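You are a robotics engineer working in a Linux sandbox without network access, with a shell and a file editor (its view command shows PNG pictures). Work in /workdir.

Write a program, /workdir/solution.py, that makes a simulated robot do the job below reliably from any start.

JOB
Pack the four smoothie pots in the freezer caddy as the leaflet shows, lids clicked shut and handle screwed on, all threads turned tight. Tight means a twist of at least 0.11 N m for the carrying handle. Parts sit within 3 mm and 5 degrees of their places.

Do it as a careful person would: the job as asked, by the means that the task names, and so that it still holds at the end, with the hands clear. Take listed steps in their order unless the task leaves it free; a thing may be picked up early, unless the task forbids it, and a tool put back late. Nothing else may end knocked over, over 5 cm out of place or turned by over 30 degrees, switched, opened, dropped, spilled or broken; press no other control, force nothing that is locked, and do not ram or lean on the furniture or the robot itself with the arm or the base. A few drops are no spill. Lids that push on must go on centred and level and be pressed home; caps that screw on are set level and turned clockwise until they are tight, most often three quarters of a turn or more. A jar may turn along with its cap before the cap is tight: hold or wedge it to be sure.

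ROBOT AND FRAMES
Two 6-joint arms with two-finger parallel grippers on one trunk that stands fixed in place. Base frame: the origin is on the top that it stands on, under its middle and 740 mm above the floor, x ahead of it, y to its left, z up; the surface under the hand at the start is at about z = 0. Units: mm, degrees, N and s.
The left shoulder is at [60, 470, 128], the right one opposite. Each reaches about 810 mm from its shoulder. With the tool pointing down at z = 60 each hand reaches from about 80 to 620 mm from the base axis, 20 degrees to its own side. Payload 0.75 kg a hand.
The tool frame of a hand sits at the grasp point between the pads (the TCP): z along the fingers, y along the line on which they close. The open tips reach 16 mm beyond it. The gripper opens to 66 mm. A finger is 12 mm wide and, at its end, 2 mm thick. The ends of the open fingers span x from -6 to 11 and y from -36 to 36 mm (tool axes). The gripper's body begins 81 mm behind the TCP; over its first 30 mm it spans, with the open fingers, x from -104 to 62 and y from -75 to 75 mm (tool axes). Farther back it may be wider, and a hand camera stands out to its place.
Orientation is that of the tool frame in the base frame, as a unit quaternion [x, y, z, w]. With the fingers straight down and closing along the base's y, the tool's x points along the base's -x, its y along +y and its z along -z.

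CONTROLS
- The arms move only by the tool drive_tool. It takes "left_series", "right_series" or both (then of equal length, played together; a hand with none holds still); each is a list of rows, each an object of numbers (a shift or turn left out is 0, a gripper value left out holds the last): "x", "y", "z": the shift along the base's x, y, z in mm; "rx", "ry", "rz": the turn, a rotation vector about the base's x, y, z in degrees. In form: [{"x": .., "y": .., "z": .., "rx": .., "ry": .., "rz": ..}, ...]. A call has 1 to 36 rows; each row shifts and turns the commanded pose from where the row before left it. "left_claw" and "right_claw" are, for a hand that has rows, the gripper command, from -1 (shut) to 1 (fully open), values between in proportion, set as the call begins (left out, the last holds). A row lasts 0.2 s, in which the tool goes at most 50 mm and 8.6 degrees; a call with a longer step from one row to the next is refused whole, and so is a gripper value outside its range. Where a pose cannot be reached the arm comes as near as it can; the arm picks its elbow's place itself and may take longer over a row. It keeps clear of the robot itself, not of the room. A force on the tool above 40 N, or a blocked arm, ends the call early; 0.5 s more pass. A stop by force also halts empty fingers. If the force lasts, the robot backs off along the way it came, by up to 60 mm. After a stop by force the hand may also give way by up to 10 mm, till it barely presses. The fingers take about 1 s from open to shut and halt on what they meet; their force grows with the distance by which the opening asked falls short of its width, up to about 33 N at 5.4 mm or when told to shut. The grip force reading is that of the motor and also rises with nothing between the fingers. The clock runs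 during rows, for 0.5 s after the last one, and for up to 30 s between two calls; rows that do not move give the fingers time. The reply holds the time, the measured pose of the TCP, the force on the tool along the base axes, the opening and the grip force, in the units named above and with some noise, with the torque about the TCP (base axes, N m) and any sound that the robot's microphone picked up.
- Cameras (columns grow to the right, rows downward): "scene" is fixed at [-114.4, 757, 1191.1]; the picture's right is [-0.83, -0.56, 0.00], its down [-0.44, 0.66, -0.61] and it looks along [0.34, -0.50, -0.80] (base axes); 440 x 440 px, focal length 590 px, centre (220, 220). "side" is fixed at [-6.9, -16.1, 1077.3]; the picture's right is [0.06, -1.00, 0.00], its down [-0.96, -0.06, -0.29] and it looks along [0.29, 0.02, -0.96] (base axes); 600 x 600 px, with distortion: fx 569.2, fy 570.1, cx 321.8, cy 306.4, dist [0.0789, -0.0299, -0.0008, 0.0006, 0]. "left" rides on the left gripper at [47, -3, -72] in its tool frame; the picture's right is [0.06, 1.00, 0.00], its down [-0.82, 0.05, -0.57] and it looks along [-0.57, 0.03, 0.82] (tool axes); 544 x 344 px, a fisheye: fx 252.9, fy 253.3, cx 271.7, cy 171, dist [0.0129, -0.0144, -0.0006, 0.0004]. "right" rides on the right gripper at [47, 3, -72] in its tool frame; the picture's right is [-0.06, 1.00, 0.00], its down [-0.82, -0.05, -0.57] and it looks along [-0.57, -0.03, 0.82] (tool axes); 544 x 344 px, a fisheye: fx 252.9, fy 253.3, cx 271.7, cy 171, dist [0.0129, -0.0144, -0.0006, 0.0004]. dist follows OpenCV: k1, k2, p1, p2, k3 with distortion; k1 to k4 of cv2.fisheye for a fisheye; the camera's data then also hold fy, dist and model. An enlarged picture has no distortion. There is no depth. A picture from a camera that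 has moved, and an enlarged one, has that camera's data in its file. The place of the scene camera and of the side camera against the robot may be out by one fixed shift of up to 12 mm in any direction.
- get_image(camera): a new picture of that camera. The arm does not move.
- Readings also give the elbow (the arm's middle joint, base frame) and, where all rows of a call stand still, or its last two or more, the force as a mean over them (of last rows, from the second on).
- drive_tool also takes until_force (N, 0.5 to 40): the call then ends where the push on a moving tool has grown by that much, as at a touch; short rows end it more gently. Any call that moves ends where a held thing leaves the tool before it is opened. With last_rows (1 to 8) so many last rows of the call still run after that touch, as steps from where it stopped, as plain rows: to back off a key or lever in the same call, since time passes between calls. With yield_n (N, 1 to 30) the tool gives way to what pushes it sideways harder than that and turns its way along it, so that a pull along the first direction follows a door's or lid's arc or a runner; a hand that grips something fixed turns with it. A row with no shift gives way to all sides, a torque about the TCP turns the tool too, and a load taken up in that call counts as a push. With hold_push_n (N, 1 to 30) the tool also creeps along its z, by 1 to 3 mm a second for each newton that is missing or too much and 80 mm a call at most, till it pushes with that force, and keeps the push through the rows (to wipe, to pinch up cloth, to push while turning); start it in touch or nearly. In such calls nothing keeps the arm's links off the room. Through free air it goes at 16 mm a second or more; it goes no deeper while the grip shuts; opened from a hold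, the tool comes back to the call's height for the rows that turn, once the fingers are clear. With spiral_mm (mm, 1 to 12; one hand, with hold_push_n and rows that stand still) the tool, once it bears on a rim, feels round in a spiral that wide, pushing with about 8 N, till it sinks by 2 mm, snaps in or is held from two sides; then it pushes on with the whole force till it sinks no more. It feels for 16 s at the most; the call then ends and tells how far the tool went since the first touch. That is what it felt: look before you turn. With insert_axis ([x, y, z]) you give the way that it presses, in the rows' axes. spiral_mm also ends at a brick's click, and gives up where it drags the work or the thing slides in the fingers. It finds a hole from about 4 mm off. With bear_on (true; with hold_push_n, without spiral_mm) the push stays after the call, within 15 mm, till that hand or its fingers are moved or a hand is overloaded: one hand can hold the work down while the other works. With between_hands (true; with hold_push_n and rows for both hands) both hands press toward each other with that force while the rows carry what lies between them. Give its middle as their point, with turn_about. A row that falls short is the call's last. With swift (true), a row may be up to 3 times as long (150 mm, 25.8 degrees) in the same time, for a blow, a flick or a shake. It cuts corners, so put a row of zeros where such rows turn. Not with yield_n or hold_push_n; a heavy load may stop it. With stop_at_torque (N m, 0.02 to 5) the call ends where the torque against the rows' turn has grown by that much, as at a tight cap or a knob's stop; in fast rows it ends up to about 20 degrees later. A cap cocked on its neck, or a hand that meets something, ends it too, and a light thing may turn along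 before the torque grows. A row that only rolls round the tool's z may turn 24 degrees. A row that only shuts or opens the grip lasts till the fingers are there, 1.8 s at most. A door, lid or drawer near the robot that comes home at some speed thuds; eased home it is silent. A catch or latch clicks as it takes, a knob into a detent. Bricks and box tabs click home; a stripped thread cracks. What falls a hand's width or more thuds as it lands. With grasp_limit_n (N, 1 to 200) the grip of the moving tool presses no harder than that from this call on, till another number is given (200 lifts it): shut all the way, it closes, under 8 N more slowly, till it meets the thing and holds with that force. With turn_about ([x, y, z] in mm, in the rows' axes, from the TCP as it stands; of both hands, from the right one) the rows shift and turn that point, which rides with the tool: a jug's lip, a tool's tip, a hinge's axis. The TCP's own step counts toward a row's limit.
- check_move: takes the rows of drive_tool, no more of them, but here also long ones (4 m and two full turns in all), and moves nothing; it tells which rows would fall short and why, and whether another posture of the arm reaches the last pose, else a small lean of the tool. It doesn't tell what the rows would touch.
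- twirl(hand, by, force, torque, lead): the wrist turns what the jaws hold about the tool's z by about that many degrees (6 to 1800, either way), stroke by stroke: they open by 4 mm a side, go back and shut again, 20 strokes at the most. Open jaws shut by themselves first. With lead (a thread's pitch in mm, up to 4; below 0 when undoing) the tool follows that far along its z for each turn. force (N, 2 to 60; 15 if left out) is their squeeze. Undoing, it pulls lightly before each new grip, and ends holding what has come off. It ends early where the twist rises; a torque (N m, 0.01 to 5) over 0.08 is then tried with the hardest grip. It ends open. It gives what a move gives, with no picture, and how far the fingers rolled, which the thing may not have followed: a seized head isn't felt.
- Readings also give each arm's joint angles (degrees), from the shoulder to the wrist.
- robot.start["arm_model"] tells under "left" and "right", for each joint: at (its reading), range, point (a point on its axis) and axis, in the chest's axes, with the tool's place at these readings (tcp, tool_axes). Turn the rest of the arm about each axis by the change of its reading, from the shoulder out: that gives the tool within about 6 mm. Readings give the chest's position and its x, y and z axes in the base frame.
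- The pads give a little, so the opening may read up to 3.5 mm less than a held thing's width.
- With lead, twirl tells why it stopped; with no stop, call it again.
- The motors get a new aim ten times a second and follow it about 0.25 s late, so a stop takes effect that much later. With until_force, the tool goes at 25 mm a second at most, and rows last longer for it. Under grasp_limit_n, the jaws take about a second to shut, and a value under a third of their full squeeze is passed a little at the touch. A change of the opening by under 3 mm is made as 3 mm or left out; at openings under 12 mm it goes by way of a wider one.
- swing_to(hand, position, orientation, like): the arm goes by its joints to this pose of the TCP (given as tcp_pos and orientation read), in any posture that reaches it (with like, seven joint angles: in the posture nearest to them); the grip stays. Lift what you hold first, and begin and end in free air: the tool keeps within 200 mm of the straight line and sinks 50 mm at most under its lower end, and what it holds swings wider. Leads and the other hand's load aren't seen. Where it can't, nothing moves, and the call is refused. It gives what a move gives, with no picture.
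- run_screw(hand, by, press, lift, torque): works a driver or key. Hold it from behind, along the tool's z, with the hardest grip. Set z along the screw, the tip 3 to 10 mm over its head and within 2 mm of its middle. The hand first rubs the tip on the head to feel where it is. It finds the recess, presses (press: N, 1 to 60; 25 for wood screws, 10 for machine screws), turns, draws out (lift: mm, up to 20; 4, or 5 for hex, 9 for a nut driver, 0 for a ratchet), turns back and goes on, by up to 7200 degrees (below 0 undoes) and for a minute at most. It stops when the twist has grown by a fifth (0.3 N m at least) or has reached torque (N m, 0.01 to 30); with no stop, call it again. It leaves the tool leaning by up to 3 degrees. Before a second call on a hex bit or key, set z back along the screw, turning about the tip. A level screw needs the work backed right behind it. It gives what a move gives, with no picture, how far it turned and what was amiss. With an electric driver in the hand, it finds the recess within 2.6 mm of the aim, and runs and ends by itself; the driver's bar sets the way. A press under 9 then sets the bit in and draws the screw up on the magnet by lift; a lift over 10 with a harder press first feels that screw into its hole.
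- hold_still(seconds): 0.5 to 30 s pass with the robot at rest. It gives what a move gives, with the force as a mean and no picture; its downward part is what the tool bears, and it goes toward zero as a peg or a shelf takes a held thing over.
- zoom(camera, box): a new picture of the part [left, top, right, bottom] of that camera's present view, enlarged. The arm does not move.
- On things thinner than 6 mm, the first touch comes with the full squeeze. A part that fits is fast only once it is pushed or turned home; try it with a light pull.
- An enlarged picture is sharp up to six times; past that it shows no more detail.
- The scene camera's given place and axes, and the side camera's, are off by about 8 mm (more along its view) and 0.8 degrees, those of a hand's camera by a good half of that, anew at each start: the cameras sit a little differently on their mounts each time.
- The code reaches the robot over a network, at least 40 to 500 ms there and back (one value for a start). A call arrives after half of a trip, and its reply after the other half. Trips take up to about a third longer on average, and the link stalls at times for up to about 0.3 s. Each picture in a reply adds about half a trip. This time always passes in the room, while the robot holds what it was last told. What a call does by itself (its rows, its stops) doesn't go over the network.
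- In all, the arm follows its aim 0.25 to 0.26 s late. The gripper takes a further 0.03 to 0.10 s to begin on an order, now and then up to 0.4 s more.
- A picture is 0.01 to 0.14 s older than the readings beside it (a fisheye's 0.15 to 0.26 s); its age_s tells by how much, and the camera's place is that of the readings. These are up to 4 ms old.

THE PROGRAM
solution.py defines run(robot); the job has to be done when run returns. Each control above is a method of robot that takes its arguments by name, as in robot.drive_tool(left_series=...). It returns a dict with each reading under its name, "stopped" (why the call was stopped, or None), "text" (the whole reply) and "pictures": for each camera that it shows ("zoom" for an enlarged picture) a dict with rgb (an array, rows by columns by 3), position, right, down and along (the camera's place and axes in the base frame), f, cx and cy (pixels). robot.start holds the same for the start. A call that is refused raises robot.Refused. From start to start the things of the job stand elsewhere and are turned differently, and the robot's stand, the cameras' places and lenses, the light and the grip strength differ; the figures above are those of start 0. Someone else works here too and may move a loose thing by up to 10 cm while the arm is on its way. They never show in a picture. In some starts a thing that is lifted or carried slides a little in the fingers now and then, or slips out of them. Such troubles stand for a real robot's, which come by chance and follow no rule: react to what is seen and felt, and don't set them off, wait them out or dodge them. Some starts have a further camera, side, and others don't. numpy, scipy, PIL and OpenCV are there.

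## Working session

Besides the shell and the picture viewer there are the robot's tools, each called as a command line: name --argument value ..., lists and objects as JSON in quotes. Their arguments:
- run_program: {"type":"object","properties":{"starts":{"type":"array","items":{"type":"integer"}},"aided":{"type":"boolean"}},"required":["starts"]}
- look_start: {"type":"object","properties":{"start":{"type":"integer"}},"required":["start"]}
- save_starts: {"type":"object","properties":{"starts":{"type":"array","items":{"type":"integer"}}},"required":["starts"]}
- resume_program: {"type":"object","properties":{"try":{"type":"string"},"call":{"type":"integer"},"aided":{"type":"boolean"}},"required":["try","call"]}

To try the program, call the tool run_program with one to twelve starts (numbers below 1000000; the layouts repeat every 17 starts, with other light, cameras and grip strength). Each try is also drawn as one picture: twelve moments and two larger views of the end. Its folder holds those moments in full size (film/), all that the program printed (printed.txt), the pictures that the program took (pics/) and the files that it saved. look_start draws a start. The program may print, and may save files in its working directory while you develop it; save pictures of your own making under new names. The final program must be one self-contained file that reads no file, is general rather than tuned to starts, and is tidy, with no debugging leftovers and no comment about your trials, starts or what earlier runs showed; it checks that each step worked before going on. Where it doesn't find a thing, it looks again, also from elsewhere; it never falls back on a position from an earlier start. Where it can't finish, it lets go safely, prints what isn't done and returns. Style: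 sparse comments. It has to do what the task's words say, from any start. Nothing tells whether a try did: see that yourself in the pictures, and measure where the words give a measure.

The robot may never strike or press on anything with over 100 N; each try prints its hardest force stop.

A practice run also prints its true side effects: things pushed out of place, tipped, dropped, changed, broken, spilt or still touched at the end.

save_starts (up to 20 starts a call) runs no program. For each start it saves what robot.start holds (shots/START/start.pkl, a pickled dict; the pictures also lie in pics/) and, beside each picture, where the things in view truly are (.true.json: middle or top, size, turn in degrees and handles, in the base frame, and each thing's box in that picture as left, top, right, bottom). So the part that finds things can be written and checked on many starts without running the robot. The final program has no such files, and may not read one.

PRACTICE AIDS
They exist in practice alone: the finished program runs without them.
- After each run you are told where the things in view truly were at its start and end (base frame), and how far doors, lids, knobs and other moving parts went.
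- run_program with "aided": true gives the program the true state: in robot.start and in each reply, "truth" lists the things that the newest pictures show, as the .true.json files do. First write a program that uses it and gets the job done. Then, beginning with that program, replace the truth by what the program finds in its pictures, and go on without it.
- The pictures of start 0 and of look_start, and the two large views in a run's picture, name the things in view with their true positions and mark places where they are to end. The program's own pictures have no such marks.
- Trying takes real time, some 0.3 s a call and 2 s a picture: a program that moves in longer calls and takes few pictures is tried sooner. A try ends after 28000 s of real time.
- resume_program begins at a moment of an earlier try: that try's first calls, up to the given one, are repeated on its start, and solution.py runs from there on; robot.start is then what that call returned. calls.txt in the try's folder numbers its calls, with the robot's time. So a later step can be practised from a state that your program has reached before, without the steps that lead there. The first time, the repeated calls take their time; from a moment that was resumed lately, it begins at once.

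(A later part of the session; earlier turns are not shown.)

View /workdir/dev/straw.png

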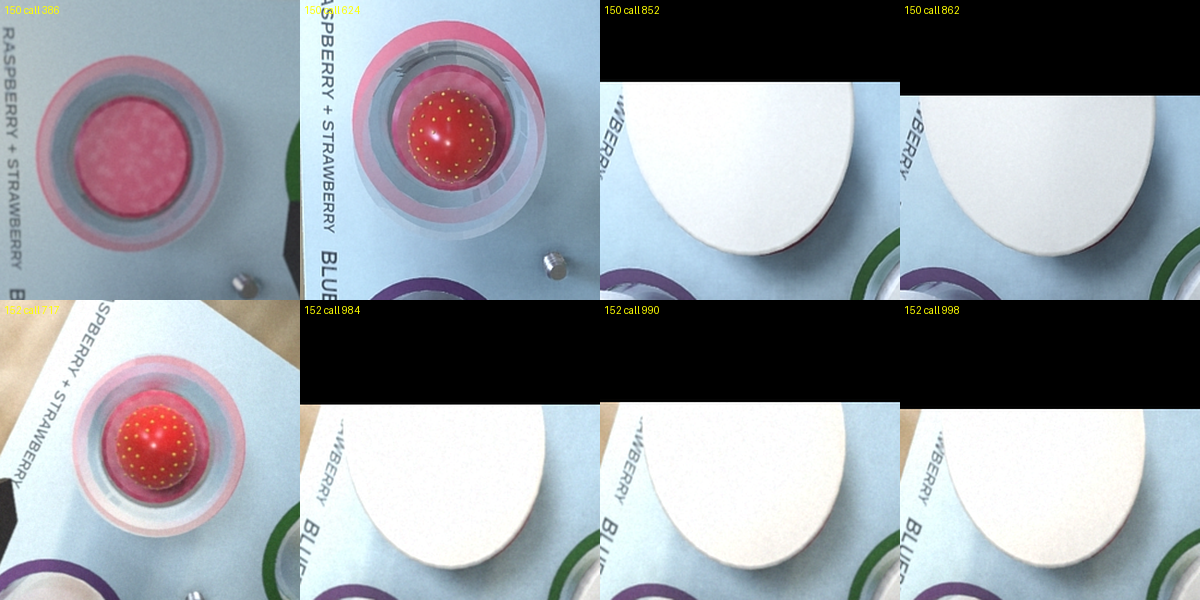

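```bash
cd /workdir; cmp solution.py runs/056_start152/solution.py && cmp solution.py runs/055_start136/solution.py && echo "tested file = final file"; python -m py_compile solution.py && echo compiles; grep -nE '^(import|from) ' solution.py; grep -nE '\bopen\(|np\.load|pickle|imread|imwrite|\.save\(|truth|#dev|\blog\(' solution.py | head; echo ---; grep -nE '#' solution.py | cut -c1-150; echo ---; cat runs/055_*/printed.txt runs/056_*/printed.txt | sort | uniq -c; cat runs/055_*/calls.txt runs/056_*/calls.txt | cut -d' ' -f4- | sort | uniq -c
```

```text
tested file = final file
compiles
7:import re
8:import time
9:from functools import cached_property, lru_cache, partial
10:from itertools import product
12:import cv2
13:import numpy as np
14:from scipy import ndimage
15:from scipy.optimize import least_squares
16:from scipy.spatial.transform import Rotation
130:    levels = np.log(rgb.astype(np.float32) + 8)
144:        brightness = np.log(self.rgb[..., 1:2].astype(np.float32) + 8)
770:    image = np.log(view.rgb[..., 2].astype(np.float32) + 20)
---
31:# A fit to a poor picture can break down in any of these ways.
35:# ---------------------------------------------------------------- geometry
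126:# ---------------------------------------------------------------- pictures
220:# ---------------------------------------------------------------- arms
228:# With the elbow bent less than this, the arm reads its own friction as a great force.
366:        # The robot rounds each row; what is left over is carried on, or the command would drift.
526:            # A picture is older than the pose given with it.
569:# ---------------------------------------------------------------- the caddy
690:# ---------------------------------------------------------------- finding things
716:# A colour is (hue, its spread, least and most strength), against a white lid.
843:# ---------------------------------------------------------------- measuring things
878:    # A pot's rims show through it; from above, the glossy handle's stand out more than its outline.
1168:# ---------------------------------------------------------------- room to move
1303:# ---------------------------------------------------------------- getting ready
1516:            # One view of a clear pot can mislead.
1539:            # A block lies on its edge with the top end a little lower.
1601:# ---------------------------------------------------------------- handling parts
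1687:        # An upturned part is first brought onto its edge.
1728:            # A filling has to fall dead level, and a pot's open end shows best when it stands: both are stood up first.
1972:# ---------------------------------------------------------------- the job
1974:POT_PLAY = 1.1  # by which a pot slides in its well when its lid is pressed on
1977:TIGHT = 0.26  # N m as read, which includes about 0.06 of the wrist's friction
2007:        # From here on the well guides the pot.
2060:                # This makes room for the finger beside the fruit.
---
     17 The caddy is packed.
  12664 drive_tool
    387 get_image
     60 swing_to
   3531 zoom
```

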